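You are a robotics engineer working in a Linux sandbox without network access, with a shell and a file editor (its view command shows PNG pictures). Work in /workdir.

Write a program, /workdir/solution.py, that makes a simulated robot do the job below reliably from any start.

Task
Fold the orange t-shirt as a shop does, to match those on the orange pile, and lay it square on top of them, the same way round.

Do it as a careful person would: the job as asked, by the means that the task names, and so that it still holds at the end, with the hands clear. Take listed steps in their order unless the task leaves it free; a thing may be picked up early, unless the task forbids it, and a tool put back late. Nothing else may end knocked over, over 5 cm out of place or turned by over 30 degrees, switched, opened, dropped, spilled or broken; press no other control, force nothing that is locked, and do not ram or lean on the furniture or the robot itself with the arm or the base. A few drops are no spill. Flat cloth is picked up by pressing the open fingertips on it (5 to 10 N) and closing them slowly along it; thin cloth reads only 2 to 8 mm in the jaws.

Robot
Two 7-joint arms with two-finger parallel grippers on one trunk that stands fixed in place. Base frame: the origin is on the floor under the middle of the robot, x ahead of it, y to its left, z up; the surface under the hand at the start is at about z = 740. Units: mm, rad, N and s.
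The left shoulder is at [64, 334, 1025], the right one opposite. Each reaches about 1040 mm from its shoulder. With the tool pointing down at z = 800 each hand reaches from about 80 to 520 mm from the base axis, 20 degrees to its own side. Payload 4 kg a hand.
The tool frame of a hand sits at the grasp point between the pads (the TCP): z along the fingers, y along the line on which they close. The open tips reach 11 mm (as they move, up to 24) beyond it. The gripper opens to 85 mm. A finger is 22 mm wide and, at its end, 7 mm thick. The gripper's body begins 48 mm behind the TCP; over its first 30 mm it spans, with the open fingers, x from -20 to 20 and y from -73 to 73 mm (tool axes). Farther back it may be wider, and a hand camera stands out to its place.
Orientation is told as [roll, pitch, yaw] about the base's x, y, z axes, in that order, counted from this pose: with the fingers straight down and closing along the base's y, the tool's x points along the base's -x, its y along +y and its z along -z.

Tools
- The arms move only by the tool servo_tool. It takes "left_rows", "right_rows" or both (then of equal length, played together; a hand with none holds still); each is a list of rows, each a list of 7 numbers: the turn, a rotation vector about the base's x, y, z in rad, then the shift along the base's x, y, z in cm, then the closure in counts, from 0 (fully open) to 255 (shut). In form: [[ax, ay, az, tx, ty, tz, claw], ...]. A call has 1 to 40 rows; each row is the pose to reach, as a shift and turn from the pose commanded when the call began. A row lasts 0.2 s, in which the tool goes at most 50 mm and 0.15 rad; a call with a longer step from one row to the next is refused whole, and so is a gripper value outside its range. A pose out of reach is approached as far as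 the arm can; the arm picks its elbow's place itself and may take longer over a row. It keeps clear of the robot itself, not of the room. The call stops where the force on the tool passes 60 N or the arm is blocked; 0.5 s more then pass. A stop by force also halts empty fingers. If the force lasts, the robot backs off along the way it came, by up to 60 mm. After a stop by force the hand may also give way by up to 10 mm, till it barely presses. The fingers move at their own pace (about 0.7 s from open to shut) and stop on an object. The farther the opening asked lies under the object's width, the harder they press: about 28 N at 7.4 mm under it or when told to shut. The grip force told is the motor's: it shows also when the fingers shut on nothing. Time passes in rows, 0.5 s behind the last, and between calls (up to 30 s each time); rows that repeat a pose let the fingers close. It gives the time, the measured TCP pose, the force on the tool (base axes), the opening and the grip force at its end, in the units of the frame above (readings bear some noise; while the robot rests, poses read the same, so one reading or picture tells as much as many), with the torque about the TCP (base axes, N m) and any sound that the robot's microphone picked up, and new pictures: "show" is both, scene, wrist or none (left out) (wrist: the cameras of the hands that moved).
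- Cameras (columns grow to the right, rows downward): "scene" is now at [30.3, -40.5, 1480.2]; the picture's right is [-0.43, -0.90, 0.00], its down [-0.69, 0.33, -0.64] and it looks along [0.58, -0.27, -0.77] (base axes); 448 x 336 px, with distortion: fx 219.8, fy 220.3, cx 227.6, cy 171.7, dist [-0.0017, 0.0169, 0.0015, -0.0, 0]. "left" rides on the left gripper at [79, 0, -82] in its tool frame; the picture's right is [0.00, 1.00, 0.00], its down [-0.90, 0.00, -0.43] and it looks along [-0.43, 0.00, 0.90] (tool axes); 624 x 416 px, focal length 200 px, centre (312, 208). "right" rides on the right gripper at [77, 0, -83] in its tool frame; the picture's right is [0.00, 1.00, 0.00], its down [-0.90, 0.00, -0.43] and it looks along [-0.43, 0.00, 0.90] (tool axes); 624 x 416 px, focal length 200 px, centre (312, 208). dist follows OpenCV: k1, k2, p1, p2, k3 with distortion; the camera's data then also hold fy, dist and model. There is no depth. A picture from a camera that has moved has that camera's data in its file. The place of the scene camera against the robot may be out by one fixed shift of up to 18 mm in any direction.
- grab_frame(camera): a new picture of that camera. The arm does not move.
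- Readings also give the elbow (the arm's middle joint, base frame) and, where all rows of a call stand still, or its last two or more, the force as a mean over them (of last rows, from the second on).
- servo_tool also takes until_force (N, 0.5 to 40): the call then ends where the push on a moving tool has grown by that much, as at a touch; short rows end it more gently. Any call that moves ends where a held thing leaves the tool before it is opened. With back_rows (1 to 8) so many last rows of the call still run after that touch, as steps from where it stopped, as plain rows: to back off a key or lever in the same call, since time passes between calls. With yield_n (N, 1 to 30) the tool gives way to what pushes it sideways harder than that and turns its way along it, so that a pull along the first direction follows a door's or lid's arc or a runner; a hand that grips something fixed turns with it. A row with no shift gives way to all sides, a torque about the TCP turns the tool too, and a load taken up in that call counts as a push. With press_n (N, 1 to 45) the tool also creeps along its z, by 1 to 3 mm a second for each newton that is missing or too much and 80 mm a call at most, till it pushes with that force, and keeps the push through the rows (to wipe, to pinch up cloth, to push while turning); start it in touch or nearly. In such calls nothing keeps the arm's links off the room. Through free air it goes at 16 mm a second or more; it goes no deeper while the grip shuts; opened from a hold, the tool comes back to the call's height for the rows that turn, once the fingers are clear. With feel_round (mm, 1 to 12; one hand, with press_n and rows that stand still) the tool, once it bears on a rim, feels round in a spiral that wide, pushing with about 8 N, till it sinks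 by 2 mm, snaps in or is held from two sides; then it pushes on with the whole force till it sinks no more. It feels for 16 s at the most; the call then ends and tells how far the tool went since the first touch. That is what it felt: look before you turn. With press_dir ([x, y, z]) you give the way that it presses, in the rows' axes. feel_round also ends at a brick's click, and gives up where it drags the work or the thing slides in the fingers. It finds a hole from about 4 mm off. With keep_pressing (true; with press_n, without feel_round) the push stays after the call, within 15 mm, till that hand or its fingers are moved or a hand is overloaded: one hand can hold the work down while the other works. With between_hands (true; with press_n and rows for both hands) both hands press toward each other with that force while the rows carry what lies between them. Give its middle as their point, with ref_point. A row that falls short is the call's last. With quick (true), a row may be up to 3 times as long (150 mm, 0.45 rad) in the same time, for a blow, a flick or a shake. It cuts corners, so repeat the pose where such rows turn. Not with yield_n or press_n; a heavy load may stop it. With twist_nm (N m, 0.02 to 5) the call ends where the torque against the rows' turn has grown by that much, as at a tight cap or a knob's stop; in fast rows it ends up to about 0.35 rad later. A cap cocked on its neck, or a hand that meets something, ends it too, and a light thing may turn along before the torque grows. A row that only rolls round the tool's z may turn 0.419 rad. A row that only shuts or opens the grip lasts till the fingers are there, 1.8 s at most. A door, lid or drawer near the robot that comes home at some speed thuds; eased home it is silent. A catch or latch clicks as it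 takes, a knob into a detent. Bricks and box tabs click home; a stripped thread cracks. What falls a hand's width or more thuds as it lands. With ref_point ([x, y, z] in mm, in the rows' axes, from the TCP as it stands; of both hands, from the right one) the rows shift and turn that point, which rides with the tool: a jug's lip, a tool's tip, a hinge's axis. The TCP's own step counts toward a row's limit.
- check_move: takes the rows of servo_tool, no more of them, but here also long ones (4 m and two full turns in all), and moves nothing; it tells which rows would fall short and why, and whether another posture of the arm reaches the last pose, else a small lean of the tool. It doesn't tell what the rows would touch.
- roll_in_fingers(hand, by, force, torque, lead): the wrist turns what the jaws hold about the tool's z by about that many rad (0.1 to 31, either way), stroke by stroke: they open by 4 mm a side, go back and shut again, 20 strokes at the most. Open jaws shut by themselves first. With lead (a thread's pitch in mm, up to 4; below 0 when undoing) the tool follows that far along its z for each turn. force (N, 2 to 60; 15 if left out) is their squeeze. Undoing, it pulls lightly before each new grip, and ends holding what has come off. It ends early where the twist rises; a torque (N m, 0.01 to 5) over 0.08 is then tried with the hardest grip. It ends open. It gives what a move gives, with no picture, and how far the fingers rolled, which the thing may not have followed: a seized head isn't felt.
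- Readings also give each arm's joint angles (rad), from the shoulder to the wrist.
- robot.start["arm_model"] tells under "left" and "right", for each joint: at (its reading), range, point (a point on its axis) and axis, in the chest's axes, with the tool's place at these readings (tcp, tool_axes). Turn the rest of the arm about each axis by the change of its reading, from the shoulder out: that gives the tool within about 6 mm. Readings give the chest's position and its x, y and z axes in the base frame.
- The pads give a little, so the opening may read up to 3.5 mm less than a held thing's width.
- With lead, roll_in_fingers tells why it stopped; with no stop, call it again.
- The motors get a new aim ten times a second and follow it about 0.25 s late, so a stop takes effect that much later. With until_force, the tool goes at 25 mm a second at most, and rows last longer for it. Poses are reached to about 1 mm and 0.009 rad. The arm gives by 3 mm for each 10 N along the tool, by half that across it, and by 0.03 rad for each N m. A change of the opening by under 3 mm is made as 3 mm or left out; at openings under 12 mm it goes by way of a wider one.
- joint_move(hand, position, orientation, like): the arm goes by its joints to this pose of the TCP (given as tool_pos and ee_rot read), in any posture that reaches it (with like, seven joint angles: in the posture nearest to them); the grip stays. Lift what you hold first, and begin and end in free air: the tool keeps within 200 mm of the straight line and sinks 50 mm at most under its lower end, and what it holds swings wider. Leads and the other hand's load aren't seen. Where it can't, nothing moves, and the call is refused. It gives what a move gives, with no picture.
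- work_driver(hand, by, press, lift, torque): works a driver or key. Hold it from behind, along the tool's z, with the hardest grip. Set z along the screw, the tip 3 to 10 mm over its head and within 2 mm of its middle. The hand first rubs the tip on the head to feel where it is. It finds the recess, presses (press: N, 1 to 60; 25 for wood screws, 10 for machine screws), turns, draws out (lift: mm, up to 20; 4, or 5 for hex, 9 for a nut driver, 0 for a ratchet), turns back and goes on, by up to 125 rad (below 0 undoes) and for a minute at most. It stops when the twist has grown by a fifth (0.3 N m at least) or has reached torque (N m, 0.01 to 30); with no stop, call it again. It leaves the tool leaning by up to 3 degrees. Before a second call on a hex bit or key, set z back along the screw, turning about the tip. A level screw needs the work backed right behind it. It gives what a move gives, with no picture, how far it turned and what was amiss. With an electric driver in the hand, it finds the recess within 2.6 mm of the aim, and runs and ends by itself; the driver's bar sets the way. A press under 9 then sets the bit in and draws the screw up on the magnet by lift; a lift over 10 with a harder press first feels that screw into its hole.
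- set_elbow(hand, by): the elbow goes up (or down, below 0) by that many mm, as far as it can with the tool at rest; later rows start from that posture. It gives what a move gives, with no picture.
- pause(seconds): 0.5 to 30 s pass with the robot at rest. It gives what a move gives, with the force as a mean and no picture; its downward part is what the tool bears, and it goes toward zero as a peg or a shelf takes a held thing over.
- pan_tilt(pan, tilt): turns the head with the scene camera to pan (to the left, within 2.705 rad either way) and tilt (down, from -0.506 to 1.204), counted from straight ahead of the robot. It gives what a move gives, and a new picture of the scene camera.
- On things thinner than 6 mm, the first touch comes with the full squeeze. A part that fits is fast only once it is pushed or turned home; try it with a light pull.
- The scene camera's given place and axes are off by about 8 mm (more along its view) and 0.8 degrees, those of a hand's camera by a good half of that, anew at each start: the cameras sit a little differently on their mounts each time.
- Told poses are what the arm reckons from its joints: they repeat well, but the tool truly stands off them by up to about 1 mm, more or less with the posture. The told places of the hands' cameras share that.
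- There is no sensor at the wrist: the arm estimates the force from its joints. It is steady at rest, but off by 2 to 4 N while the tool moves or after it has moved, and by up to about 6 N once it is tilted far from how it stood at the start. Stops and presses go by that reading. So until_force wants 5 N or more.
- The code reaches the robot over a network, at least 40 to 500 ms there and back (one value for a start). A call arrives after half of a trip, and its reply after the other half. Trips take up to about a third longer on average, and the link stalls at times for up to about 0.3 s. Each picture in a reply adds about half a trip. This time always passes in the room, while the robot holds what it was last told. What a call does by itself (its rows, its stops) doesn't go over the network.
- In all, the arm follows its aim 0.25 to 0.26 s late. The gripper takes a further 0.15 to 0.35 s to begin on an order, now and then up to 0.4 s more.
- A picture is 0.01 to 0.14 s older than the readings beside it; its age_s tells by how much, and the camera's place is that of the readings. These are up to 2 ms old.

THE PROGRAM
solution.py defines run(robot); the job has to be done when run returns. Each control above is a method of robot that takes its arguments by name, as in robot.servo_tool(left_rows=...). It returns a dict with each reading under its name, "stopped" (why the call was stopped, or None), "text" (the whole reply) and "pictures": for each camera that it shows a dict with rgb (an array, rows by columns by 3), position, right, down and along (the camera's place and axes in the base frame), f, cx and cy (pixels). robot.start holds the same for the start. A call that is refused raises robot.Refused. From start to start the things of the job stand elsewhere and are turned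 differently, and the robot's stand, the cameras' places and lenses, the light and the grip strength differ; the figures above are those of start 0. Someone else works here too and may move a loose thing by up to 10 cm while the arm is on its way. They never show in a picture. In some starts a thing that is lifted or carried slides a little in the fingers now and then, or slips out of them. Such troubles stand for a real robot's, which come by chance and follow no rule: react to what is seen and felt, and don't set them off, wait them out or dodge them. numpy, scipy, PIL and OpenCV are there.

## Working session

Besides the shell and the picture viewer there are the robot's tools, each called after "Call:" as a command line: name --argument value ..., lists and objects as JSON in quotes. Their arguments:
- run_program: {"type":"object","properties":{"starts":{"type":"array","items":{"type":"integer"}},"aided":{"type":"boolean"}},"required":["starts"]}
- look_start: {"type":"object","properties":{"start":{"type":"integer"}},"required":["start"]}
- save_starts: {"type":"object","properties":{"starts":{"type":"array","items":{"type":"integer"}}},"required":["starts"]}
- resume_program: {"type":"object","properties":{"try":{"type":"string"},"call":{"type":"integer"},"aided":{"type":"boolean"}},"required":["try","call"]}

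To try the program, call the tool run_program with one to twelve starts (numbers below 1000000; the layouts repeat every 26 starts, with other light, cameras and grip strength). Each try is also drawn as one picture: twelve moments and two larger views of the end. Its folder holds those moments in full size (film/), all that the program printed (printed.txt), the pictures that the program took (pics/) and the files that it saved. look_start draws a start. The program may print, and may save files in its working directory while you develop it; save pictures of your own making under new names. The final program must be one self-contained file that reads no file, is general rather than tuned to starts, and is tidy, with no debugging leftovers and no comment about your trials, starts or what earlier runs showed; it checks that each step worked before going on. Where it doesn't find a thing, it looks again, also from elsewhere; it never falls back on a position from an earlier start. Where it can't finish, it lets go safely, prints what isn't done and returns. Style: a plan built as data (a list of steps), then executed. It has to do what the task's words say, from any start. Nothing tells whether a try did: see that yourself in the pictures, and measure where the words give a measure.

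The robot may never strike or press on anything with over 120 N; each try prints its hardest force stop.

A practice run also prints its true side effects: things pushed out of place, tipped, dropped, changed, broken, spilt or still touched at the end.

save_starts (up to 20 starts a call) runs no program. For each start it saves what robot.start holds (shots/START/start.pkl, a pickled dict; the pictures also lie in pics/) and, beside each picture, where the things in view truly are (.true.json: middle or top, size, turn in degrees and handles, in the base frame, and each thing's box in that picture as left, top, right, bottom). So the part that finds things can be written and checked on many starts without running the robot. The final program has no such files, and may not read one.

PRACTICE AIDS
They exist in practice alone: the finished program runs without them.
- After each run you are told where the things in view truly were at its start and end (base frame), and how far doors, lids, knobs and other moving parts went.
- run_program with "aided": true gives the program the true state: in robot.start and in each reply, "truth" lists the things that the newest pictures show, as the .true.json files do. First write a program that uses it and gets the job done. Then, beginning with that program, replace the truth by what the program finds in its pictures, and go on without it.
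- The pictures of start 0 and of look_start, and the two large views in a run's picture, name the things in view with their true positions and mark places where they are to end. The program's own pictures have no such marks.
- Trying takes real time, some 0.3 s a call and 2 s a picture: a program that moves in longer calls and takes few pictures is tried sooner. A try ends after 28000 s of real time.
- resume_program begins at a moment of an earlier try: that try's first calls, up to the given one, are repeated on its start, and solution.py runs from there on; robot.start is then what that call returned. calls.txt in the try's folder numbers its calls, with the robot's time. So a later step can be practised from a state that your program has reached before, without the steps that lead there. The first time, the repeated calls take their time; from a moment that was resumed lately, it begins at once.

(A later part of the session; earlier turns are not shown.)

```bash
cd /workdir; cat src/a_head* src/b_arms*
```

```text
"""Shakes out a crumpled t-shirt, folds it shop style and lays it on the pile of folded ones.

Lengths are in mm and angles in degrees, in the base frame, unless a name says otherwise.
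"""
import itertools
import math
import re
from dataclasses import dataclass, replace
from typing import Callable

import cv2
import numpy as np
from scipy import ndimage, optimize, stats
from scipy.spatial.transform import Rotation

LEFT, RIGHT = HANDS = ('left', 'right')
X, Y = np.eye(2)
UP = np.array([0., 0., 1.])
TABLE_Z = 740.


class Mishap(Exception):
    """A step did not do what it should; the hands let go and the job is taken up again."""


def vec(*values):
    return np.array(values, float)


def norm(v):
    return float(np.linalg.norm(v))


def unit(v):
    return np.asarray(v, float) / max(norm(v), 1e-9)


def perp(v):
    return vec(-v[1], v[0])


def wrap(angle, period=360.):
    return (angle + period / 2) % period - period / 2


def bearing(v):
    return math.degrees(math.atan2(v[1], v[0]))


def toward(angle):
    return vec(math.cos(math.radians(angle)), math.sin(math.radians(angle)))


def above(xy, height):
    """The point that high over the table."""
    return vec(xy[0], xy[1], TABLE_Z + height)


# ---------------------------------------------------------------- arms

SHOULDER = {LEFT: vec(60, 335, 1025), RIGHT: vec(60, -335, 1025)}
SIDE = {LEFT: 1., RIGHT: -1.}
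OTHER = {LEFT: RIGHT, RIGHT: LEFT}
UPPER_ARM, FOREARM, WRIST_TO_TCP = 420., 315., 309.
FINGERS_DOWN = np.diag([-1., 1., -1.])
ROW_SECONDS = 0.2
OPEN, SHUT = 85., 0.
LEANS = np.array([(a, b) for a in range(-120, 121, 8) for b in range(-120, 121, 8) if math.hypot(a, b) <= 120], float)


@dataclass
class Aim:
    """Where the fingertips go. Yaw is the camera's side; lean swings the fingers from straight down."""
    tip: np.ndarray = None
    yaw: float = None
    lean: np.ndarray = None
    firm: bool = False
    gap: float = None


def tip_reach(gap):
    """How far the fingertips stand beyond the TCP at that opening."""
    return min(24., math.sqrt(57.15 ** 2 - (gap / 2 - 4.9) ** 2) - 32.)


def tool_axes(yaw, lean):
    lean = np.radians(np.asarray(lean, float))
    swing = Rotation.from_rotvec(np.stack([lean[..., 1], -lean[..., 0], 0 * lean[..., 0]], -1))
    return swing.as_matrix() @ Rotation.from_euler('z', yaw + 180, degrees=True).as_matrix() @ FINGERS_DOWN


def heading(hand, point):
    return bearing(np.asarray(point)[:2] - SHOULDER[hand][:2])


def nearest_yaw(hand, point, closing):
    """Of the two yaws that close the fingers along a line, the one with the camera away from the shoulder."""
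    ahead = heading(hand, point)
    return ahead + wrap(bearing(closing) + 90 - ahead, 180)


def posture(hand, tip, axes):
    """Elbow-up joint angles (rad) for tool poses, with the wrist's distance and its level part from the shoulder."""
    wrist = tip - (WRIST_TO_TCP + 24) * axes[..., 2] - SHOULDER[hand]
    level = np.maximum(np.hypot(wrist[..., 0], wrist[..., 1]), 1e-6)
    span = np.linalg.norm(wrist, axis=-1)
    d = np.clip(span, 150, UPPER_ARM + FOREARM - 1)
    shoulder = np.arctan2(level, wrist[..., 2]) - np.arccos((UPPER_ARM ** 2 + d * d - FOREARM ** 2) / (2 * UPPER_ARM * d))
    elbow = np.arccos((d * d - UPPER_ARM ** 2 - FOREARM ** 2) / (2 * UPPER_ARM * FOREARM))
    turn = np.arctan2(wrist[..., 1], wrist[..., 0])
    forearm = Rotation.from_euler('ZY', np.stack([turn, shoulder + elbow], -1)).as_matrix()
    m = np.swapaxes(forearm, -1, -2) @ axes
    roll = np.arctan2(m[..., 1, 2], m[..., 0, 2])
    bend = np.arccos(np.clip(m[..., 2, 2], -1, 1))
    spin = np.arctan2(-m[..., 2, 1], m[..., 2, 0])
    s = SIDE[hand]
    return np.stack([-s * turn, shoulder, 0 * turn, elbow, s * roll, bend, s * spin], -1), span, level


def strain(hand, tip, axes):
    """Zero for a pose that the arm takes with ease; about one where it nears a limit or the table."""
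    joints, span, level = posture(hand, tip, axes)
    joints = np.degrees(joints)
    body = tip[2] - 75 * axes[..., 2, 2] - 65 * np.abs(axes[..., 2, 1]) - 22 * np.abs(axes[..., 2, 0])
    camera = tip[2] - 105 * axes[..., 2, 2] + 85 * axes[..., 2, 0] - 30 - 35 * np.abs(axes[..., 2, 1])
    over = [(span - 700) / 22, (300 - span) / 35, (190 - level) / 70, (joints[..., 5] - 103) / 9,
            (28 - joints[..., 5]) / 14, (np.abs(joints[..., 4]) - 85) / 35, (np.abs(joints[..., 6]) - 140) / 22,
            (TABLE_Z + 14 - np.minimum(body, camera)) / 8]
    return sum(np.maximum(o, 0) ** 2 for o in over)


def skeleton(hand, tip, axes):
    """Points along the upper arm, forearm and hand in the elbow-up posture."""
    joints = posture(hand, tip, axes)[0]
    turn, tilt = -SIDE[hand] * joints[..., 0], joints[..., 1]
    elbow = SHOULDER[hand] + UPPER_ARM * np.stack([np.sin(tilt) * np.cos(turn), np.sin(tilt) * np.sin(turn), np.cos(tilt)], -1)
    wrist = tip - (WRIST_TO_TCP + 24) * axes[..., 2]
    links = [(SHOULDER[hand], elbow), (elbow, wrist), (wrist, tip - 60 * axes[..., 2])]
    return np.stack([a + share * (b - a) for a, b in links for share in (.25, .5, .75, 1.)], -2)


def crowding(points, others):
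    """Zero while two arms' skeletons keep well apart; about one where the robot would soon refuse to go on."""
    apart = np.linalg.norm(points[..., :, None, :] - others[..., None, :, :], axis=-1).min((-1, -2))
    return np.maximum((205 - apart) / 35, 0) ** 2


def least_strain(hand, tip):
    return float(strain(hand, tip, tool_axes(heading(hand, tip), LEANS)).min())


def choose_leans(hand, aims, others):
    """Leans along a path that keep the arm at ease and off the other one, near the wished ones and smooth.

    Returns the aims with those leans and the worst discomfort on the way."""
    options, pains, back = [np.array([aims[0].lean])], [None], []
    total = np.zeros(1)
    for last, aim, other in zip(aims, aims[1:], others[1:]):
        leans = np.array([aim.lean]) if aim.firm else np.vstack([aim.lean, LEANS])
        axes = tool_axes(aim.yaw, leans)
        pain, unwished = strain(hand, aim.tip, axes), np.sum((leans - aim.lean) ** 2, 1) / 40 ** 2
        keep = np.argsort(40 * pain + unwished)[:200]
        leans, pain = leans[keep], pain[keep]
        if other is not None:
            pain += crowding(skeleton(hand, aim.tip, axes[keep]), skeleton(OTHER[hand], other.tip, tool_axes(other.yaw, other.lean)))
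        change = np.sum((leans[:, None] - options[-1]) ** 2, -1) / (3 * (norm(aim.tip - last.tip) + 30))
        back.append(np.argmin(change + total, 1))
        total = 40 * pain + unwished[keep] + np.min(change + total, 1)
        options.append(leans)
        pains.append(pain)
    pick, chosen, worst = int(np.argmin(total)), [], 0.
    for k in range(len(aims) - 1, 0, -1):
        chosen.append(replace(aims[k], lean=options[k][pick]))
        worst = max(worst, pains[k][pick])
        pick = back[k - 1][pick]
    return [aims[0]] + chosen[::-1], worst


def blend(a, b, share):
    return Aim(a.tip + share * (b.tip - a.tip), a.yaw + share * (b.yaw - a.yaw), a.lean + share * (b.lean - a.lean),
               a.firm and b.firm if share < 1 else b.firm, a.gap + share * (b.gap - a.gap))


def complete(hand, last, aim):
    """Fills in what an Aim leaves open."""
    gap = last.gap if aim.gap is None else aim.gap
    if aim.tip is None:
        return replace(last, gap=gap)
    ahead = heading(hand, aim.tip)
    return Aim(np.array(aim.tip, float), last.yaw if aim.yaw is None else ahead + wrap(aim.yaw - ahead),
               np.zeros(2) if aim.lean is None else np.array(aim.lean, float), aim.firm, gap)


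def route(start, legs):
    """Waypoints for each hand that moves, where each leg ends among them, and the worst discomfort.

    A leg maps hands to an Aim or a list of them, and may give a speed (mm/s) and a least number of rows."""
    hands = [hand for hand in HANDS if any(hand in leg for leg in legs)]
    wished, ends = {hand: [start[hand]] for hand in hands}, []
    for leg in legs:
        lists = {h: leg[h] if isinstance(leg[h], list) else [leg[h]] for h in hands if h in leg}
        for k in range(max([len(aims) for aims in lists.values()], default=1)):
            lasts = {h: wished[h][-1] for h in hands}
            goals = {h: complete(h, lasts[h], lists[h][k] if h in lists else Aim()) for h in hands}
            parts = max(1, math.ceil(max(norm(goals[h].tip - lasts[h].tip) for h in hands) / 100))
            for h in hands:
                wished[h] += [blend(lasts[h], goals[h], (i + 1) / parts) for i in range(parts)]
        ends.append(len(wished[hands[0]]) - 1)
    paths, worst = {h: [None if h in hands else start[h]] * (ends[-1] + 1) for h in HANDS}, {}
    for hand in hands + hands[:-1]:
        paths[hand], worst[hand] = choose_leans(hand, wished[hand], paths[OTHER[hand]])
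    return {hand: paths[hand] for hand in hands}, ends, max(worst.values())


class Arms:
    """Turns fingertip paths into servo rows and keeps track of what was commanded."""

    def __init__(self, robot):
        self.robot = robot
        self.reading = robot.start
        self.holding = set()
        self.aim = {}
        for hand in HANDS:
            self.adopt(hand, OPEN if self.gap(hand) > 80 else self.gap(hand))

    def gap(self, hand):
        return self.reading[hand + '_finger_gap']

    def tip(self, hand):
        return self.aim[hand].tip.copy()

    def adopt(self, hand, gap):
        """Takes the measured pose as the commanded one."""
        axes = Rotation.from_euler('xyz', self.reading[hand + '_ee_rot']).as_matrix() @ FINGERS_DOWN
        tip = np.array(self.reading[hand + '_tool_pos']) + tip_reach(gap) * axes[:, 2]
        lean = unit(axes[:2, 2]) * math.degrees(math.acos(np.clip(-axes[2, 2], -1, 1)))
        yaw = bearing((tool_axes(0, lean).T @ axes)[:2, 0] * vec(1, -1))
        ahead = heading(hand, tip)
        self.aim[hand] = Aim(tip, ahead + wrap(yaw - ahead), lean, True, gap)

    @staticmethod
    def pose(aim):
        axes = tool_axes(aim.yaw, aim.lean)
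        return aim.tip - tip_reach(aim.gap) * axes[:, 2], axes

    def miss(self, hand):
        position, axes = self.pose(self.aim[hand])
        reached = Rotation.from_euler('xyz', self.reading[hand + '_ee_rot']).as_matrix() @ FINGERS_DOWN
        return norm(position - self.reading[hand + '_tool_pos']) + 100 * Rotation.from_matrix(axes @ reached.T).magnitude()

    def swing_to(self, hand, aim):
        """Goes to a pose in free air by the joints, ending with the elbow up."""
        position, axes = self.pose(aim)
        self.reading = self.robot.joint_move(
            hand=hand, position=position.tolist(),
            orientation=Rotation.from_matrix(axes @ FINGERS_DOWN).as_euler('xyz').tolist(),
            like=posture(hand, aim.tip, axes)[0].tolist())
        self.adopt(hand, self.aim[hand].gap)

    def settle(self, slack=30.):
        """Brings back an arm that has drifted from its elbow-up posture toward its limits or the other arm."""
        for hand, aim in self.aim.items():
            axes = self.pose(aim)[1]
            off = np.abs(posture(hand, aim.tip, axes)[0] - self.reading[hand + '_joint angles'])
            sunk = skeleton(hand, aim.tip, axes)[3, 2] - self.reading[hand + '_elbow'][2]
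            if max(off[0], off[4]) > 1.7 and hand not in self.holding and aim.tip[2] > TABLE_Z + 150:
                self.swing_to(hand, aim)
            elif sunk > slack:
                self.reading = self.robot.set_elbow(hand=hand, by=float(sunk))

    def plan(self, legs):
        """The aims of the rows, one for each 0.2 s."""
        paths, ends, _ = route(self.aim, legs)
        hands = list(paths)
        rows = {hand: [] for hand in hands}
        for leg, first, last in zip(legs, [0] + ends, ends):
            speed = leg.get('speed', 420.)
            clock = np.cumsum([0.] + [max(self.seconds(paths[h][i], paths[h][i + 1], speed) for h in hands)
                                      for i in range(first, last)])
            count = max(leg.get('rows', 1), math.ceil(clock[-1] / ROW_SECONDS - 0.01))
            for place in np.interp(np.linspace(0, clock[-1], count + 1)[1:], clock, np.arange(first, last + 1)):
                i = min(int(place), last - 1)
                for hand in hands:
                    row = blend(paths[hand][i], paths[hand][i + 1], place - i)
                    rows[hand].append(row if leg.get('ramp') else replace(row, gap=paths[hand][last].gap))
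        return rows

    def seconds(self, a, b, speed):
        (p, r), (q, s) = self.pose(a), self.pose(replace(b, gap=a.gap))
        return max(norm(b.tip - a.tip) / speed, norm(q - p) / 600, Rotation.from_matrix(s @ r.T).magnitude() / 1.1, 1e-4)

    def move(self, *legs, slack=22., **options):
        """Plays the legs. Raises Mishap where a hand ends short of its place, is stopped or loses the cloth."""
        rows, setbacks = self.plan(legs), 0
        goals = {hand: aims[-1] for hand, aims in rows.items()}
        while True:
            count = len(next(iter(rows.values())))
            done = self.play({hand: aims[:40] for hand, aims in rows.items()},
                             {name: value for name, value in options.items() if name != 'show' or count <= 40})
            if done == count or self.reading['stopped'] or setbacks > 4:
                break
            rows = {hand: aims[done:] for hand, aims in rows.items()}
            if done < min(count, 40):
                setbacks += 1
                self.settle()
                rows = self.plan([{'ramp': True, 'speed': 250, **{hand: aims[::-3][::-1] for hand, aims in rows.items()}}])
        if 'until_force' not in options:
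            for hand, goal in goals.items():
                if norm(self.tip(hand) - goal.tip) > slack or abs(self.gap(hand) - goal.gap) > 25:
                    raise Mishap(self.reading['stopped'] or f'the {hand} hand fell short of its place')
        return self.reading

    def play(self, rows, options):
        """Makes one servo call and returns how many of its rows were played."""
        call = dict(options)
        for hand, aims in rows.items():
            poses = [self.pose(aim) for aim in [self.aim[hand]] + aims]
            call[hand + '_rows'] = [
                [*Rotation.from_matrix(r @ poses[0][1].T).as_rotvec().tolist(), *((p - poses[0][0]) / 10).tolist(),
                 int(np.clip(round(255 * (1 - aim.gap / OPEN)), 0, 255))] for (p, r), aim in zip(poses[1:], aims)]
            if any(norm(q - p) > 49 or Rotation.from_matrix(s @ r.T).magnitude() > 0.147
                   for (p, r), (q, s) in zip(poses, poses[1:])):
                call['quick'] = True
        self.reading = self.robot.servo_tool(**call)
        cut = [int(row) for row in re.findall(r'out of reach[^\n]*?row (\d+)', self.reading['text'])]
        done = min(cut + [len(aims) for aims in rows.values()])
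        for hand, aims in rows.items():
            self.aim[hand] = replace(aims[done - 1], firm=True)
            if self.reading['stopped']:
                self.adopt(hand, SHUT if hand in self.holding else self.gap(hand))
            elif cut or self.miss(hand) > 14:
                self.adopt(hand, self.aim[hand].gap)
        lost = [hand for hand in self.holding if self.aim[hand].gap == SHUT and self.gap(hand) < .6]
        if lost:
            self.holding -= set(lost)
            raise Mishap(f'the {lost[0]} hand has no cloth in it')
        return done
```

```bash
cd /workdir; cat src/c_moves* src/c_sight*
```

```text
# ---------------------------------------------------------------- handling cloth

@dataclass
class Grip:
    """A pinch at `point`: one finger stands there while the other sweeps in from outside.

    `outs` lists the bearings from which it may come, each with what it counts against it."""
    point: np.ndarray
    outs: list
    gap: float
    floor: float = 0.


def contact_options(hand, grip):
    """Aims for a grip, which lean only so that both fingertips stay level, with their costs and skeletons."""
    tip, tilts = above(grip.point, grip.floor - 2.), np.arange(-64., 65., 4.)
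    options, costs, points = [], [], []
    for (out, penalty), quarter in itertools.product(grip.outs, (90, -90)):
        yaw = out + quarter
        leans = tilts[:, None] * toward(yaw)
        axes = tool_axes(yaw, leans)
        options += [(Aim(tip + 11 * abs(math.sin(math.radians(tilt))) * UP, yaw, lean, True), toward(out))
                    for tilt, lean in zip(tilts, leans)]
        costs.append(penalty + 40 * strain(hand, tip + 12 * UP, axes) + (tilts / 40) ** 2
                     + (wrap(yaw - heading(hand, tip)) / 150) ** 2)
        points.append(skeleton(hand, tip, axes))
    costs, points = np.concatenate(costs), np.concatenate(points)
    keep = np.argsort(costs)[:90]
    return [options[k] for k in keep], costs[keep], points[keep]


def contacts(grips):
    """The easiest aim and way out for one grip or two at once, and what they cost."""
    options = {hand: contact_options(hand, grip) for hand, grip in grips.items()}
    if len(options) == 1:
        (hand, (choices, costs, _)), = options.items()
        return {hand: choices[0]}, float(costs[0])
    (lefts, left_costs, left_points), (rights, right_costs, right_points) = options[LEFT], options[RIGHT]
    costs = left_costs[:, None] + right_costs + 20 * crowding(left_points[:, None], right_points[None])
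    i, j = np.unravel_index(np.argmin(costs), costs.shape)
    return {LEFT: lefts[i], RIGHT: rights[j]}, float(costs.min())


def pinch(arms, grips):
    """Presses the open fingertips on the cloth, closes them along it and lifts a little.

    A hand that gets too little cloth tries again farther in."""
    aims = contacts(grips)[0]
    missing = list(grips)
    for deeper, enough in ((0., 1.5), (12., 1.), (26., .6)):
        high, over, near, down, shut, up = {}, {}, {'speed': 200}, {'speed': 45}, {'ramp': True, 'rows': 4}, {'speed': 150}
        for hand in missing:
            (aim, out), gap = aims[hand], min(grips[hand].gap + deeper, OPEN)
            end = aim.tip - np.append(out, 0) * deeper
            start = end + np.append(out, 0) * gap / 2
            high[hand] = replace(aim, tip=start + 190 * UP, firm=False, gap=gap) if not deeper else Aim(gap=gap)
            over[hand] = replace(aim, tip=start + 80 * UP)
            near[hand] = replace(aim, tip=start + 12 * UP)
            down[hand] = replace(aim, tip=start)
            shut[hand] = replace(aim, tip=end, gap=SHUT)
            up[hand] = replace(aim, tip=end + 25 * UP)
        arms.move({'rows': 3, **high}, over, slack=150.)
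        arms.settle()
        if any(norm(arms.tip(hand) - aim.tip) > 10 for hand, aim in over.items()):
            arms.move(over)
        arms.move(near, down, shut, {'rows': 3}, up, slack=35.)
        arms.holding |= {hand for hand in missing if arms.gap(hand) >= enough}
        missing = [hand for hand in missing if hand not in arms.holding]
        if not missing:
            return
    raise Mishap(f'the {missing[0]} hand got no cloth')


def arc(start, end, rise, heights, steps=8):
    """Aims along the half ellipse on which an edge goes over, between two heights."""
    angles = np.linspace(0, math.pi, steps + 1)[1:]
    return [Aim(above(start + share * (end - start), heights[0] + share * (heights[1] - heights[0]) + rise * math.sin(angle)))
            for angle, share in zip(angles, (1 - np.cos(angles)) / 2)]


def release(arms, way):
    """The legs that open the fingers a little and draw them off the cloth's edge along `way`."""
    hands, arms.holding = arms.holding, set()

    def shifted(along, up):
        return {hand: replace(arms.aim[hand], tip=arms.tip(hand) + np.append(way * along, up), gap=None, firm=up < 50)
                for hand in hands}
    return [{'rows': 3, **{hand: Aim(gap=30.) for hand in hands}}, {'speed': 120, **shifted(35, 6)}, shifted(45, 100)]


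# ---------------------------------------------------------------- cameras

CAMERAS = ('left', 'right', 'scene')
MOUNT_PLAY = {'left': (5., .008), 'right': (5., .008), 'scene': (14., .015)}
TABLE_TINT = (.82, .84)
PIXEL = 2.5


class View:
    """A picture, white-balanced on the green table and sorted into cloth and table.

    `fixes` holds each camera's measured offset on its mount."""

    def __init__(self, name, picture, fixes):
        self.name, self.picture, self.fixes = name, picture, fixes
        self.rgb = picture['rgb'].astype(np.float32)
        r, g, b = cv2.split(cv2.GaussianBlur(self.rgb, (0, 0), .6) + 1)
        greenish = (g * g > 1.17 * r * b) & (g > .92 * r) & (g > 50)
        if greenish.mean() > .04:
            r, b = (c * share / np.median((c / g)[greenish]) for c, share in zip((r, b), TABLE_TINT))
        self.cloth = ((r > 1.38 * g) & (r > 1.7 * b) & (r > 45)).astype(np.float32)
        self.table = ((g * g > 1.17 * r * b) & (g > 1.02 * r) & (g > 36)).astype(np.float32)

    def place(self, fix=None):
        """The camera's position and its axes (right, down, along) as rows."""
        fix = self.fixes[self.name] if fix is None else fix
        axes = np.array([self.picture[key] for key in ('right', 'down', 'along')])
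        return self.picture['position'] + fix[:3] @ axes, Rotation.from_rotvec(fix[3:]).as_matrix() @ axes

    def lookup(self, points):
        """Column and row for each point of a level plane, and the pixels that fall on a square mm there."""
        (position, axes), p = self.place(), self.picture
        x, y, depth = np.moveaxis(((points - position) @ axes.T).astype(np.float32), -1, 0)
        ahead, depth = depth > 20, np.maximum(depth, 20)
        x, y = np.clip(x / depth, -3, 3), np.clip(y / depth, -3, 3)
        k1, k2, p1, p2, k3 = (float(k) for k in p.get('dist', [0.] * 5))
        r2 = x * x + y * y
        radial = 1 + r2 * (k1 + r2 * (k2 + r2 * k3))
        columns = p['cx'] + p['f'] * (x * radial + 2 * p1 * x * y + p2 * (r2 + 2 * x * x))
        rows = p['cy'] + p.get('fy', p['f']) * (y * radial + p1 * (r2 + 2 * y * y) + 2 * p2 * x * y)
        density = p['f'] ** 2 * max(position[2] - points[0, 0, 2], 0.) / depth ** 3
        return np.where(ahead, columns, -9).astype(np.float32), rows.astype(np.float32), density.astype(np.float32)

    def from_above(self, points, *layers):
        columns, rows, density = self.lookup(points)
        return [density] + [cv2.remap(layer, columns, rows, cv2.INTER_LINEAR) for layer in layers]


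def level_grid(low, high, height, step=PIXEL):
    x, y = np.meshgrid(*(np.arange(a, b, step) for a, b in zip(low, high)), indexing='ij')
    return np.stack([x, y, np.full_like(x, TABLE_Z + height)], -1)


def disc(radius):
    return cv2.getStructuringElement(cv2.MORPH_ELLIPSE, (2 * radius + 1,) * 2)


def grain(view, grid, kind):
    """The fine pattern of the table or the cloth as seen from above, and where there is one."""
    region = cv2.erode(cv2.morphologyEx(kind, cv2.MORPH_CLOSE, disc(2)), disc(2))
    density, grey, seen = view.from_above(grid, np.log(view.rgb.mean(-1) + 5), region)
    seen = ((seen > .99) & (density > .015)).astype(np.float32)
    fine, coarse = (cv2.GaussianBlur(grey * seen, (0, 0), s) / (cv2.GaussianBlur(seen, (0, 0), s) + 1e-4) for s in (1.3, 7))
    return (fine - coarse) * seen, seen


def matches(first, second, size=48, search=12):
    """Pairs of grid places at which two patterns show the same patch."""
    (a, seen_a), (b, seen_b), pairs = first, second, []
    for i in range(search, a.shape[0] - size - search, 30):
        for j in range(search, a.shape[1] - size - search, 30):
            if (seen_a * seen_b)[i:i + size, j:j + size].mean() < .85 if seen_a[i + size // 2, j + size // 2] else True:
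                continue
            fit = cv2.matchTemplate(b[i - search:i + size + search, j - search:j + size + search],
                                    a[i:i + size, j:j + size], cv2.TM_CCOEFF_NORMED)
            k, m = np.unravel_index(np.argmax(fit), fit.shape)
            if fit[k, m] > .55 and 0 < k < 2 * search and 0 < m < 2 * search:
                fine = [(p[2] - p[0]) / (2 * (2 * p[1] - p[0] - p[2]) + 1e-9) for p in (fit[k - 1:k + 2, m], fit[k, m - 1:m + 2])]
                middle = vec(i, j) + (size - 1) / 2
                pairs.append((middle, middle + vec(k, m) - search + fine))
    return np.array(pairs)


def calibrate(views, fixes, low, high, step=3.):
    """Finds how each camera sits on its mount, so that all views of the table's pattern agree."""
    grid = level_grid(low, high, 0., step)
    patterns = [grain(view, grid, view.table) for view in views]
    sightings = []
    for (a, first), (b, second) in itertools.combinations(zip(views, patterns), 2):
        pairs = matches(first, second)
        if len(pairs):
            spots = [np.column_stack([low + step * pairs[:, k], np.full(len(pairs), TABLE_Z)]) for k in (0, 1)]
            sightings.append([(view, (spot - view.place()[0]) @ view.place()[1].T) for view, spot in zip((a, b), spots)])
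    play = np.repeat([MOUNT_PLAY[name] for name in CAMERAS], 3)

    def errors(scaled):
        trial = dict(zip(CAMERAS, (scaled * play).reshape(3, 6)))

        def landing(view, rays):
            position, axes = view.place(trial[view.name])
            rays = rays @ axes
            return position[:2] + rays[:, :2] * (TABLE_Z - position[2]) / rays[:, 2:]
        return np.concatenate([scaled] + [(landing(*a) - landing(*b)).ravel() / 2 for a, b in sightings])
    start = np.concatenate([fixes[name] for name in CAMERAS]) / play
    fixes.update(zip(CAMERAS, (optimize.least_squares(errors, start, loss='soft_l1').x * play).reshape(3, 6)))


class TopView:
    """What several views together show of the table: cloth, bare table, or neither where all are blocked.

    A place counts as cloth only if it looks so at each of `heights`, which leaves out the sides of thick things."""

    def __init__(self, views, low, high, heights=(3.,), ignore=None):
        self.low, self.views = vec(*low), views
        grids = [level_grid(low, high, height) for height in heights]
        self.grid = grids[0]
        cloth, table = np.zeros((2,) + self.grid.shape[:2], np.float32)
        for view in views:
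            weights, sees_cloth, sees_table = np.stack([view.from_above(grid, view.cloth, view.table) for grid in grids], 1)
            weight = np.minimum(weights[0], .4)
            if ignore is not None:
                sees_cloth *= ~self.shadow(view.place()[0], ignore)
            cloth += weight * sees_cloth.min(0)
            table += weight * sees_table.max(0)
        cloth, table = (cv2.GaussianBlur(votes, (0, 0), 1.) for votes in (cloth, table))
        self.cloth = (cloth > 1.3 * table) & (cloth > .002)
        self.table = ~self.cloth & (table > .002)

    def shadow(self, eye, corners):
        """The part of the table that a convex body hides from an eye."""
        drop = np.minimum(corners[:, 2:] - eye[2], -30.)
        spots = eye[:2] + (corners[:, :2] - eye[:2]) * (self.grid[0, 0, 2] - eye[2]) / drop
        mask = np.zeros(self.grid.shape[:2], np.uint8)
        cv2.fillConvexPoly(mask, cv2.convexHull(np.round((spots - self.low) / PIXEL)[:, ::-1].astype(np.int32)), 1)
        return mask > 0

    def seen(self, points):
        """Whether each place was in sight of a camera."""
        return ndimage.map_coordinates(self.cloth | self.table, ((points - self.low) / PIXEL).T, order=0)

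    def table_bounds(self):
        """The near right and the far left corner of as much of the table as is seen."""
        labels, count = ndimage.label(cv2.morphologyEx((self.table | self.cloth).astype(np.uint8), cv2.MORPH_OPEN, disc(6)))
        top = labels == 1 + np.argmax(ndimage.sum(self.table, labels, range(1, count + 1)))
        top &= self.table
        spans = [np.flatnonzero(top.sum(axis) * PIXEL > 120) for axis in (1, 0)]
        return [self.low + PIXEL * vec(spans[0][end], spans[1][end]) for end in (0, -1)]

    def pieces(self, least=6000.):
        """The separate patches of cloth on the table, largest first."""
        solid = cv2.morphologyEx(self.cloth.astype(np.uint8), cv2.MORPH_OPEN, disc(1))
        near_table = cv2.dilate(self.table.astype(np.uint8), disc(3)) > 0
        found = []
        for contour in cv2.findContours(solid, cv2.RETR_EXTERNAL, cv2.CHAIN_APPROX_NONE)[0]:
            cells = contour[:, 0, ::-1]
            clear = near_table[cells[:, 0], cells[:, 1]]
            if cv2.contourArea(contour) * PIXEL ** 2 > least and clear.mean() > .25:
                found.append(Piece(self.low + PIXEL * cells, clear))
        return sorted(found, key=lambda piece: -piece.area)
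```

```bash
cd /workdir; cat src/d_shapes* src/e_site*
```

```text
# ---------------------------------------------------------------- shapes

@dataclass
class Frame:
    """A shirt's own axes on the table: u runs toward the collar, v across it."""
    origin: np.ndarray
    angle: float

    @property
    def axes(self):
        return np.array([toward(self.angle), toward(self.angle + 90)])

    def place(self, uv):
        return self.origin + np.asarray(uv, float) @ self.axes

    def moved(self, uv, turn=0.):
        return Frame(self.place(uv), self.angle + turn)

    def local(self, xy):
        return (np.asarray(xy, float)[..., :2] - self.origin) @ self.axes.T


@dataclass
class Corner:
    point: np.ndarray
    out: np.ndarray
    turn: float


class Piece:
    """The outline of a patch of cloth, counterclockwise in steps of 5 mm. `clear` marks where bare table borders it."""

    def __init__(self, points, clear):
        signed = cv2.contourArea(points.astype(np.float32), True)
        if signed < 0:
            points, clear = points[::-1], clear[::-1]
        points = ndimage.gaussian_filter1d(points, 1., axis=0, mode='wrap')
        way = np.concatenate([[0.], np.cumsum(np.linalg.norm(np.diff(points, axis=0), axis=1))])
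        picks = np.minimum(np.searchsorted(way, np.arange(0., way[-1], 5.)), len(points) - 1)
        along = np.roll(points, -3, 0) - np.roll(points, 3, 0)
        self.normals = (along[:, ::-1] * vec(1, -1) / np.maximum(np.linalg.norm(along, axis=1), 1e-6)[:, None])[picks]
        self.points, self.clear = points[picks] + self.normals * PIXEL / 2, clear[picks]
        self.area = abs(signed) + way[-1] * PIXEL / 2
        moments = cv2.moments(self.points.astype(np.float32))
        self.centre = vec(moments['m10'], moments['m01']) / moments['m00']

    @property
    def edge(self):
        return self.points[self.clear]

    def corners(self, arm=9, least=40.):
        """Places where the outline turns outward by that many degrees or more."""
        before, after = self.points - np.roll(self.points, arm, 0), np.roll(self.points, -arm, 0) - self.points
        turns = wrap(np.degrees(np.arctan2(after[:, 1], after[:, 0]) - np.arctan2(before[:, 1], before[:, 0])))
        peaks = (turns >= ndimage.maximum_filter1d(turns, 2 * arm + 1, mode='wrap')) & (turns > least)
        return [Corner(self.points[i], unit(unit(before[i]) - unit(after[i])), turns[i]) for i in np.flatnonzero(peaks)]

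    def distance(self, points):
        return np.linalg.norm(self.points - np.asarray(points)[..., None, :], axis=-1).min(-1)

    def corner_at(self, point, arm=9):
        """The outline's nearest place to a point, with the way out of the cloth there."""
        i = int(np.argmin(np.linalg.norm(self.points - point, axis=1)))
        return Corner(self.points[i], unit(np.take(self.normals, range(i - arm, i + arm + 1), 0, mode='wrap').sum(0)), 0.)

    def farthest(self, way):
        return self.corner_at(self.points[np.argmax(self.points @ way)])


def border(pieces, frame, axis, sign, span):
    """Where the straight edge that faces along a frame's axis lies, at both ends of a span along that edge."""
    uv = frame.local(np.vstack([piece.edge[sign * piece.normals[piece.clear] @ frame.axes[axis] > .8] for piece in pieces]))
    uv = uv[(uv[:, 1 - axis] > span[0]) & (uv[:, 1 - axis] < span[1])]
    if len(uv) < 10 or np.ptp(uv[:, 1 - axis]) < .35 * (span[1] - span[0]):
        raise Mishap('an edge of the shirt is not where it should be')
    slope, offset = stats.theilslopes(uv[:, axis], uv[:, 1 - axis], method='joint')[:2]
    return offset + slope * vec(*span)


class Pattern:
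    """A known outline that can be laid over the edges seen."""
    STEP, MARGIN = 2., 160.

    def __init__(self, polygon):
        self.polygon = np.array(polygon, float)
        self.area = cv2.contourArea(self.polygon.astype(np.float32))
        self.middle = (self.polygon.min(0) + self.polygon.max(0)) / 2
        self.low = self.polygon.min(0) - self.MARGIN
        inside = np.zeros(((self.polygon.max(0) + self.MARGIN - self.low) / self.STEP).astype(int), np.uint8)
        cv2.fillPoly(inside, [np.round((self.polygon - self.low) / self.STEP)[:, ::-1].astype(np.int32)], 1)
        self.field = self.STEP * (ndimage.distance_transform_edt(1 - inside) - ndimage.distance_transform_edt(inside))

    def beyond(self, uv, order=1):
        """How far points lie outside the outline; below zero inside."""
        return ndimage.map_coordinates(self.field, np.moveaxis((uv - self.low) / self.STEP, -1, 0), order=order, mode='nearest')

    def agreement(self, uv, blur, strict, order=1):
        beyond = self.beyond(uv, order)
        return np.mean(np.exp(-(beyond / blur) ** 2) - strict * np.clip((beyond - blur) / 30, 0, 2), -1)

    def fit(self, edge, guess, turn, shift, strict=1.):
        """The frame, within that turn and shift of a guess, in which most edge points lie on the outline, and their share.

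        With `strict`, points outside the outline count against a frame, since folds only take cloth away."""
        def frame(pose):
            return Frame(pose[:2] - Frame(np.zeros(2), pose[2]).place(self.middle), pose[2])
        few = edge[::max(1, len(edge) // 110)]
        offsets = np.arange(-shift, shift + 1, max(shift / 9, 10.))
        middles = guess.place(self.middle) + np.stack(np.meshgrid(offsets, offsets), -1).reshape(-1, 2)
        seeds = []
        for angle in guess.angle + np.arange(-turn, turn + 1, 5.):
            uv = (few - middles[:, None]) @ Frame(0, angle).axes.T + self.middle
            scores = self.agreement(uv, 22., strict, 0)
            seeds.append((scores.max(), np.append(middles[np.argmax(scores)], angle)))
        peaks = ndimage.maximum_filter1d([score for score, _ in seeds], 5)
        seeds = sorted((seed for seed, peak in zip(seeds, peaks) if seed[0] >= peak), key=lambda seed: -seed[0])
        results = []
        for _, pose in seeds[:5]:
            for blur in (16., 8.):
                result = optimize.minimize(lambda p: -self.agreement(frame(p).local(edge), blur, strict), pose, method='Nelder-Mead',
                                           options={'initial_simplex': pose + np.vstack([np.zeros(3), np.diag([8., 8., 2.])]),
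                                                    'xatol': .3, 'fatol': 1e-3})
                pose = result.x
            results.append((-result.fun, pose))
        score, pose = max(results, key=lambda result: result[0])
        return frame(pose), float(score)


def mirrored(half):
    return Pattern(half + [(u, -v) for u, v in half[::-1]])


HALF_SHIRT = [(0, 253), (392, 249), (376, 297), (478, 362), (557, 295), (602, 205), (650, 90), (668, 75), (649, 40)]
SHIRT = mirrored(HALF_SHIRT)
FOLDED = mirrored([(-186, 105), (-177, 143), (148, 143), (168, 92), (180, 72), (166, 40)])
SHIRT_LENGTH, NECK_U, PRINT_U, HALF_HEM = 668., 649., 462., 253.
HALF_LENGTH, HALF_WIDTH, PILE_HEIGHT = 186., 143., 39.


def patches(views, frame, low, high, height):
    """Each view's shading (log of red) and cloth mask over a rectangle of a frame."""
    uv = level_grid(low, high, height)
    grid = np.dstack([frame.place(uv[..., :2]), uv[..., 2]])
    return [view.from_above(grid, np.log(view.rgb[..., 0] + 5), view.cloth)[1:] for view in views]


def shows_print(views, chest, height=3.):
    """Whether a line of print lies across a frame near its origin: short dark strokes, which a crease does not have."""
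    for shade, cloth in patches(views, chest, (-110, -150), (110, 150), height):
        shade = ndimage.gaussian_filter(shade, (1.2, .6))
        strokes = np.minimum(*(ndimage.grey_closing(shade, size) - shade for size in ((1, 7), (15, 1))))
        strokes = ndimage.uniform_filter(strokes * (ndimage.minimum_filter(cloth, 7) > .9), (9, 20))
        line = ndimage.maximum_filter1d(strokes, 5, 0)
        if np.min([np.roll(line, shift, 1) for shift in (-22, 0, 22)], 0)[8:-8, 32:-32].max() > .022:
            return True
    return False


def neckline(views, frame, height):
    """How strongly the dark arc of a collar shows at the forward end of a folded shirt."""
    depths = []
    for shade, cloth in patches(views, frame, (50, -45), (150, 45), height):
        if cloth.mean() > .97:
            profile = ndimage.gaussian_filter1d(shade.mean(1), 1.5)
            depths.append((ndimage.grey_closing(profile, 19) - profile).max())
    return float(np.mean(depths)) if depths else 0.


def spine(edge, frame, far):
    """The frame from the middle of the hem to the middle of the neck, and their distance.

    It goes by the near side and by the collar up to v = `far`, since a shirt is seldom laid without some skew."""
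    u, v = frame.local(edge).T
    collar, side = edge[(u > 590) & (v > -170) & (v < far)], v[(u > 20) & (u < 200) & (v < -170)]
    if len(collar) < 20 or len(side) < 15:
        raise Mishap('the collar and the hem are not both in sight')
    hem = frame.place((0, np.median(side) + HALF_HEM))
    neck = SHIRT.fit(collar, frame, 5, 45, 0.)[0].place((NECK_U, 0))
    return Frame(hem, bearing(neck - hem)), norm(neck - hem)


def fullness(top, piece, frame, side):
    """The share of one half of the shirt's outline, from hem to collar, that lies where the pattern has it."""
    path = np.array([(0, 60)] + HALF_SHIRT[:-2], float) * (1, side)
    spots = frame.place(np.vstack([np.linspace(a, b, int(norm(b - a) / 15), endpoint=False) for a, b in zip(path, path[1:])]))
    seen = top.seen(spots)
    return float(np.sum(seen & (piece.distance(spots) < 20)) / max(seen.sum(), .6 * len(spots)))


# ---------------------------------------------------------------- the place of work

ROOM = vec(100, -1400), vec(1300, 1500)
FINGER_HALF = 11.


class Site:
    """The robot at its table: what it has seen there, and how it looks, picks grips and slides the pile."""

    def __init__(self, robot):
        self.robot, self.arms = robot, Arms(robot)
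        self.fixes = {name: np.zeros(6) for name in CAMERAS}
        self.low, self.high = ROOM
        self.views = []
        self.middle = 0.
        self.pile = self.home = None
        self.pile_height = PILE_HEIGHT

    def keep(self, reading):
        self.views = [View(name, picture, self.fixes) for name, picture in reading['pictures'].items()]
        return self.views

    def lookout(self, x, y):
        """An aim from which a hand's camera sees the table, clear of the wall beyond its right end."""
        return Aim(above((x, max(y, self.low[1] - 60)), 400), 0., vec(20, 0), gap=OPEN)

    def look(self, *legs, x=540., left=None, right=None):
        """Plays the legs, then lifts the hands to where their cameras see the work, and keeps the pictures."""
        ys = {LEFT: self.middle + 280 if left is None else left, RIGHT: self.middle - 280 if right is None else right}
        rise = {hand: replace(aim, tip=above(aim.tip, 200), firm=False) for hand, aim in self.arms.aim.items()
                if aim.tip[2] < TABLE_Z + 150 and not any(hand in leg for leg in legs)}
        self.keep(self.arms.move(*legs, *([rise] if rise else []), {hand: self.lookout(x, y) for hand, y in ys.items()},
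                                 {'rows': 1}, show='both', slack=200.))
        self.arms.settle()

    def look_at_pile(self, *legs):
        x, y = self.pile.origin
        self.look(*legs, x=max(x - 150, 380.), left=max(y + 420, 100.), right=min(y + 60, max(y - 60, -800.)))

    def cloth(self, heights=(3.,)):
        """The top view of the table without the pile, and the patches of cloth in it, largest first."""
        box = self.pile.place([(a * (HALF_LENGTH + 10), b * (HALF_WIDTH + 14)) for a in (-1, 1) for b in (-1, 1)])
        corners = np.array([above(xy, height) for xy in box for height in (0, PILE_HEIGHT)])
        top = TopView(self.views, self.low - 60, self.high + 60, heights, corners)
        pieces = top.pieces()
        if not pieces:
            raise Mishap('the shirt is not in sight')
        return top, pieces

    def find_pile(self, near=None):
        """Measures the pile anew round where it is expected; tells whether it was seen."""
        near = near or self.pile
        for piece in TopView(self.views, near.origin - 400, near.origin + 400, (8., self.pile_height - 5)).pieces(50000.):
            if len(piece.edge) > 150 and norm(piece.centre - near.origin) < 190:
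                frame, score = FOLDED.fit(piece.edge, Frame(piece.centre, near.angle), 35, 30, 0.)
                if score > .4:
                    self.pile = frame
                    return True
        return False

    def on_pile(self, point, margin=0.):
        return bool(np.all(np.abs(self.pile.local(point)) < vec(HALF_LENGTH, HALF_WIDTH) + margin))

    def grip(self, point, out, gap, skew=45.):
        """A pinch that sweeps in from about `out`, by ways on which both fingers stand on the same level."""
        raised, outs = self.on_pile(point), []

        def level(spot):
            if raised:
                return self.on_pile(spot, -8.)
            return np.all(spot > self.low + 4) and np.all(spot < self.high - 4) and not self.on_pile(spot, 24.)
        for turn in np.linspace(-skew, skew, 2 * round(skew / 22) + 1):
            way = toward(bearing(out) + turn)
            blocked = not (level(point - 6 * way) and level(point + (gap + 6) * way))
            outs.append((bearing(way), (turn / 50) ** 2 + 200 * blocked))
        return Grip(np.array(point), outs, gap, PILE_HEIGHT * raised)

    def corner_grip(self, corner, depth, **options):
        return self.grip(corner.point - depth * corner.out, corner.out, depth + 18, **options)

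    def slide_path(self, hand, side, offset, goal, others=None):
        """The cost and the aims of keeping a hand's open fingers along one side of the pile on its way.

        `others` are the other hand's aims at the same moments."""
        turn, paths = wrap(goal.angle - self.pile.angle), []
        tilts, sways = (grid.ravel() for grid in np.meshgrid(np.arange(-22., 21., 2.), np.arange(-8., 9., 2.)))
        for quarter in (90, -90):
            aims, cost = [], (quarter > 0) - offset / 100
            for k, share in enumerate(np.linspace(0, 1, 7)):
                frame = Frame(self.pile.origin + share * (goal.origin - self.pile.origin), self.pile.angle + share * turn)
                yaw, leans = frame.angle - quarter * side, np.column_stack([sways, -side * tilts]) @ frame.axes
                tip, axes = above(frame.place((offset, side * (HALF_WIDTH + FINGER_HALF))), 5.), tool_axes(yaw, leans)
                costs = 40 * strain(hand, tip, axes) + ((tilts - 12) / 25) ** 2 + (sways / 12) ** 2
                if others:
                    other = others[k]
                    costs += 10 * crowding(skeleton(hand, tip, axes), skeleton(OTHER[hand], other.tip, tool_axes(other.yaw, other.lean)))
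                best = int(np.argmin(costs))
                tilt, sway = np.sin(np.radians([tilts[best], sways[best]]))
                tip += np.append(side * frame.axes[1] * 30 * max(-tilt, 0), FINGER_HALF * abs(tilt) + 46 * abs(sway))
                aims.append(Aim(tip, yaw, leans[best], True, OPEN))
                cost += costs[best] / 4
            paths.append((cost, aims))
        return min(paths, key=lambda path: path[0])

    def slide_pile(self, goal, sides, offsets):
        """Slides the pile to a frame with the open fingers of one hand behind it, or of both hands at its two sides."""
        arms, choices = self.arms, []
        for offset in offsets:
            costs, paths = {}, {}
            for hand in list(sides) * len(sides):
                costs[hand], paths[hand] = self.slide_path(hand, sides[hand], offset, goal, paths.get(OTHER[hand]))
            choices.append((sum(costs.values()), paths))
        paths = min(choices, key=lambda choice: choice[0])[1]

        def beside(end, frame, off, up):
            return {hand: replace(paths[hand][end], tip=paths[hand][end].tip + np.append(side * off * frame.axes[1], up), firm=up < 100)
                    for hand, side in sides.items()}
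        arms.move(beside(0, self.pile, 26, 220), beside(0, self.pile, 22, 85), slack=60.)
        arms.settle()
        arms.move({'speed': 200, **beside(0, self.pile, 22, 60)})
        if arms.move({'speed': 60, **beside(0, self.pile, 22, 0)}, until_force=14.)['stopped']:
            raise Mishap('the fingers met something beside the pile')
        self.pile, start = goal, self.pile
        arms.move({'speed': 60, **beside(0, start, 0, 0)}, {'speed': 130, **paths}, {'rows': 1}, slack=40.)
        self.look_at_pile({'speed': 120, **beside(-1, goal, 22, 0)}, beside(-1, goal, 26, 150))
        if not self.find_pile():
            raise Mishap('the pile is not where it was slid')

    def side_toward(self, way):
        return 1. if self.pile.axes[1] @ way > 0 else -1.

    def push_pile(self, goal):
        """Pushes the pile sideways with whichever hand does it more easily."""
        side = self.side_toward(self.pile.origin - goal.origin)
        ys = [frame.origin[1] + side * HALF_WIDTH for frame in (self.pile, goal)]
        hand = min(HANDS if min(ys) - 330 > self.low[1] - 60 else [RIGHT], key=lambda h: self.slide_path(h, side, 0., goal)[0])
        other = OTHER[hand]
        y = max(SIDE[other] * y for y in ys) + 430
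        if SIDE[other] * self.arms.tip(other)[1] < y:
            self.arms.move({other: self.lookout(420, SIDE[other] * min(y, 800.))}, slack=200.)
        self.slide_pile(goal, {hand: side}, (-25., -5.))

    def carry_pile(self, goal):
        """Turns and shifts the pile between both hands."""
        side = self.side_toward(Y - X)
        self.slide_pile(goal, {LEFT: side, RIGHT: -side}, (30., 60., 90.))

    def let_go(self):
        """Lays down what is held, over the middle of the work, and lifts the hands clear."""
        arms = self.arms
        try:
            if arms.holding and max(arms.tip(hand)[2] for hand in arms.holding) > TABLE_Z + 110:
                arms.move({hand: Aim(above((560, self.middle + SIDE[hand] * (200 if hand in arms.holding else 420)),
                                           60 if hand in arms.holding else 380), gap=None if hand in arms.holding else OPEN)
                           for hand in HANDS}, slack=300.)
        except (Mishap, self.robot.Refused):
            pass
        arms.holding = set()
        arms.move({'rows': 3, **{hand: Aim(gap=max(arms.aim[hand].gap, 40.)) for hand in HANDS}})
        self.look()
```

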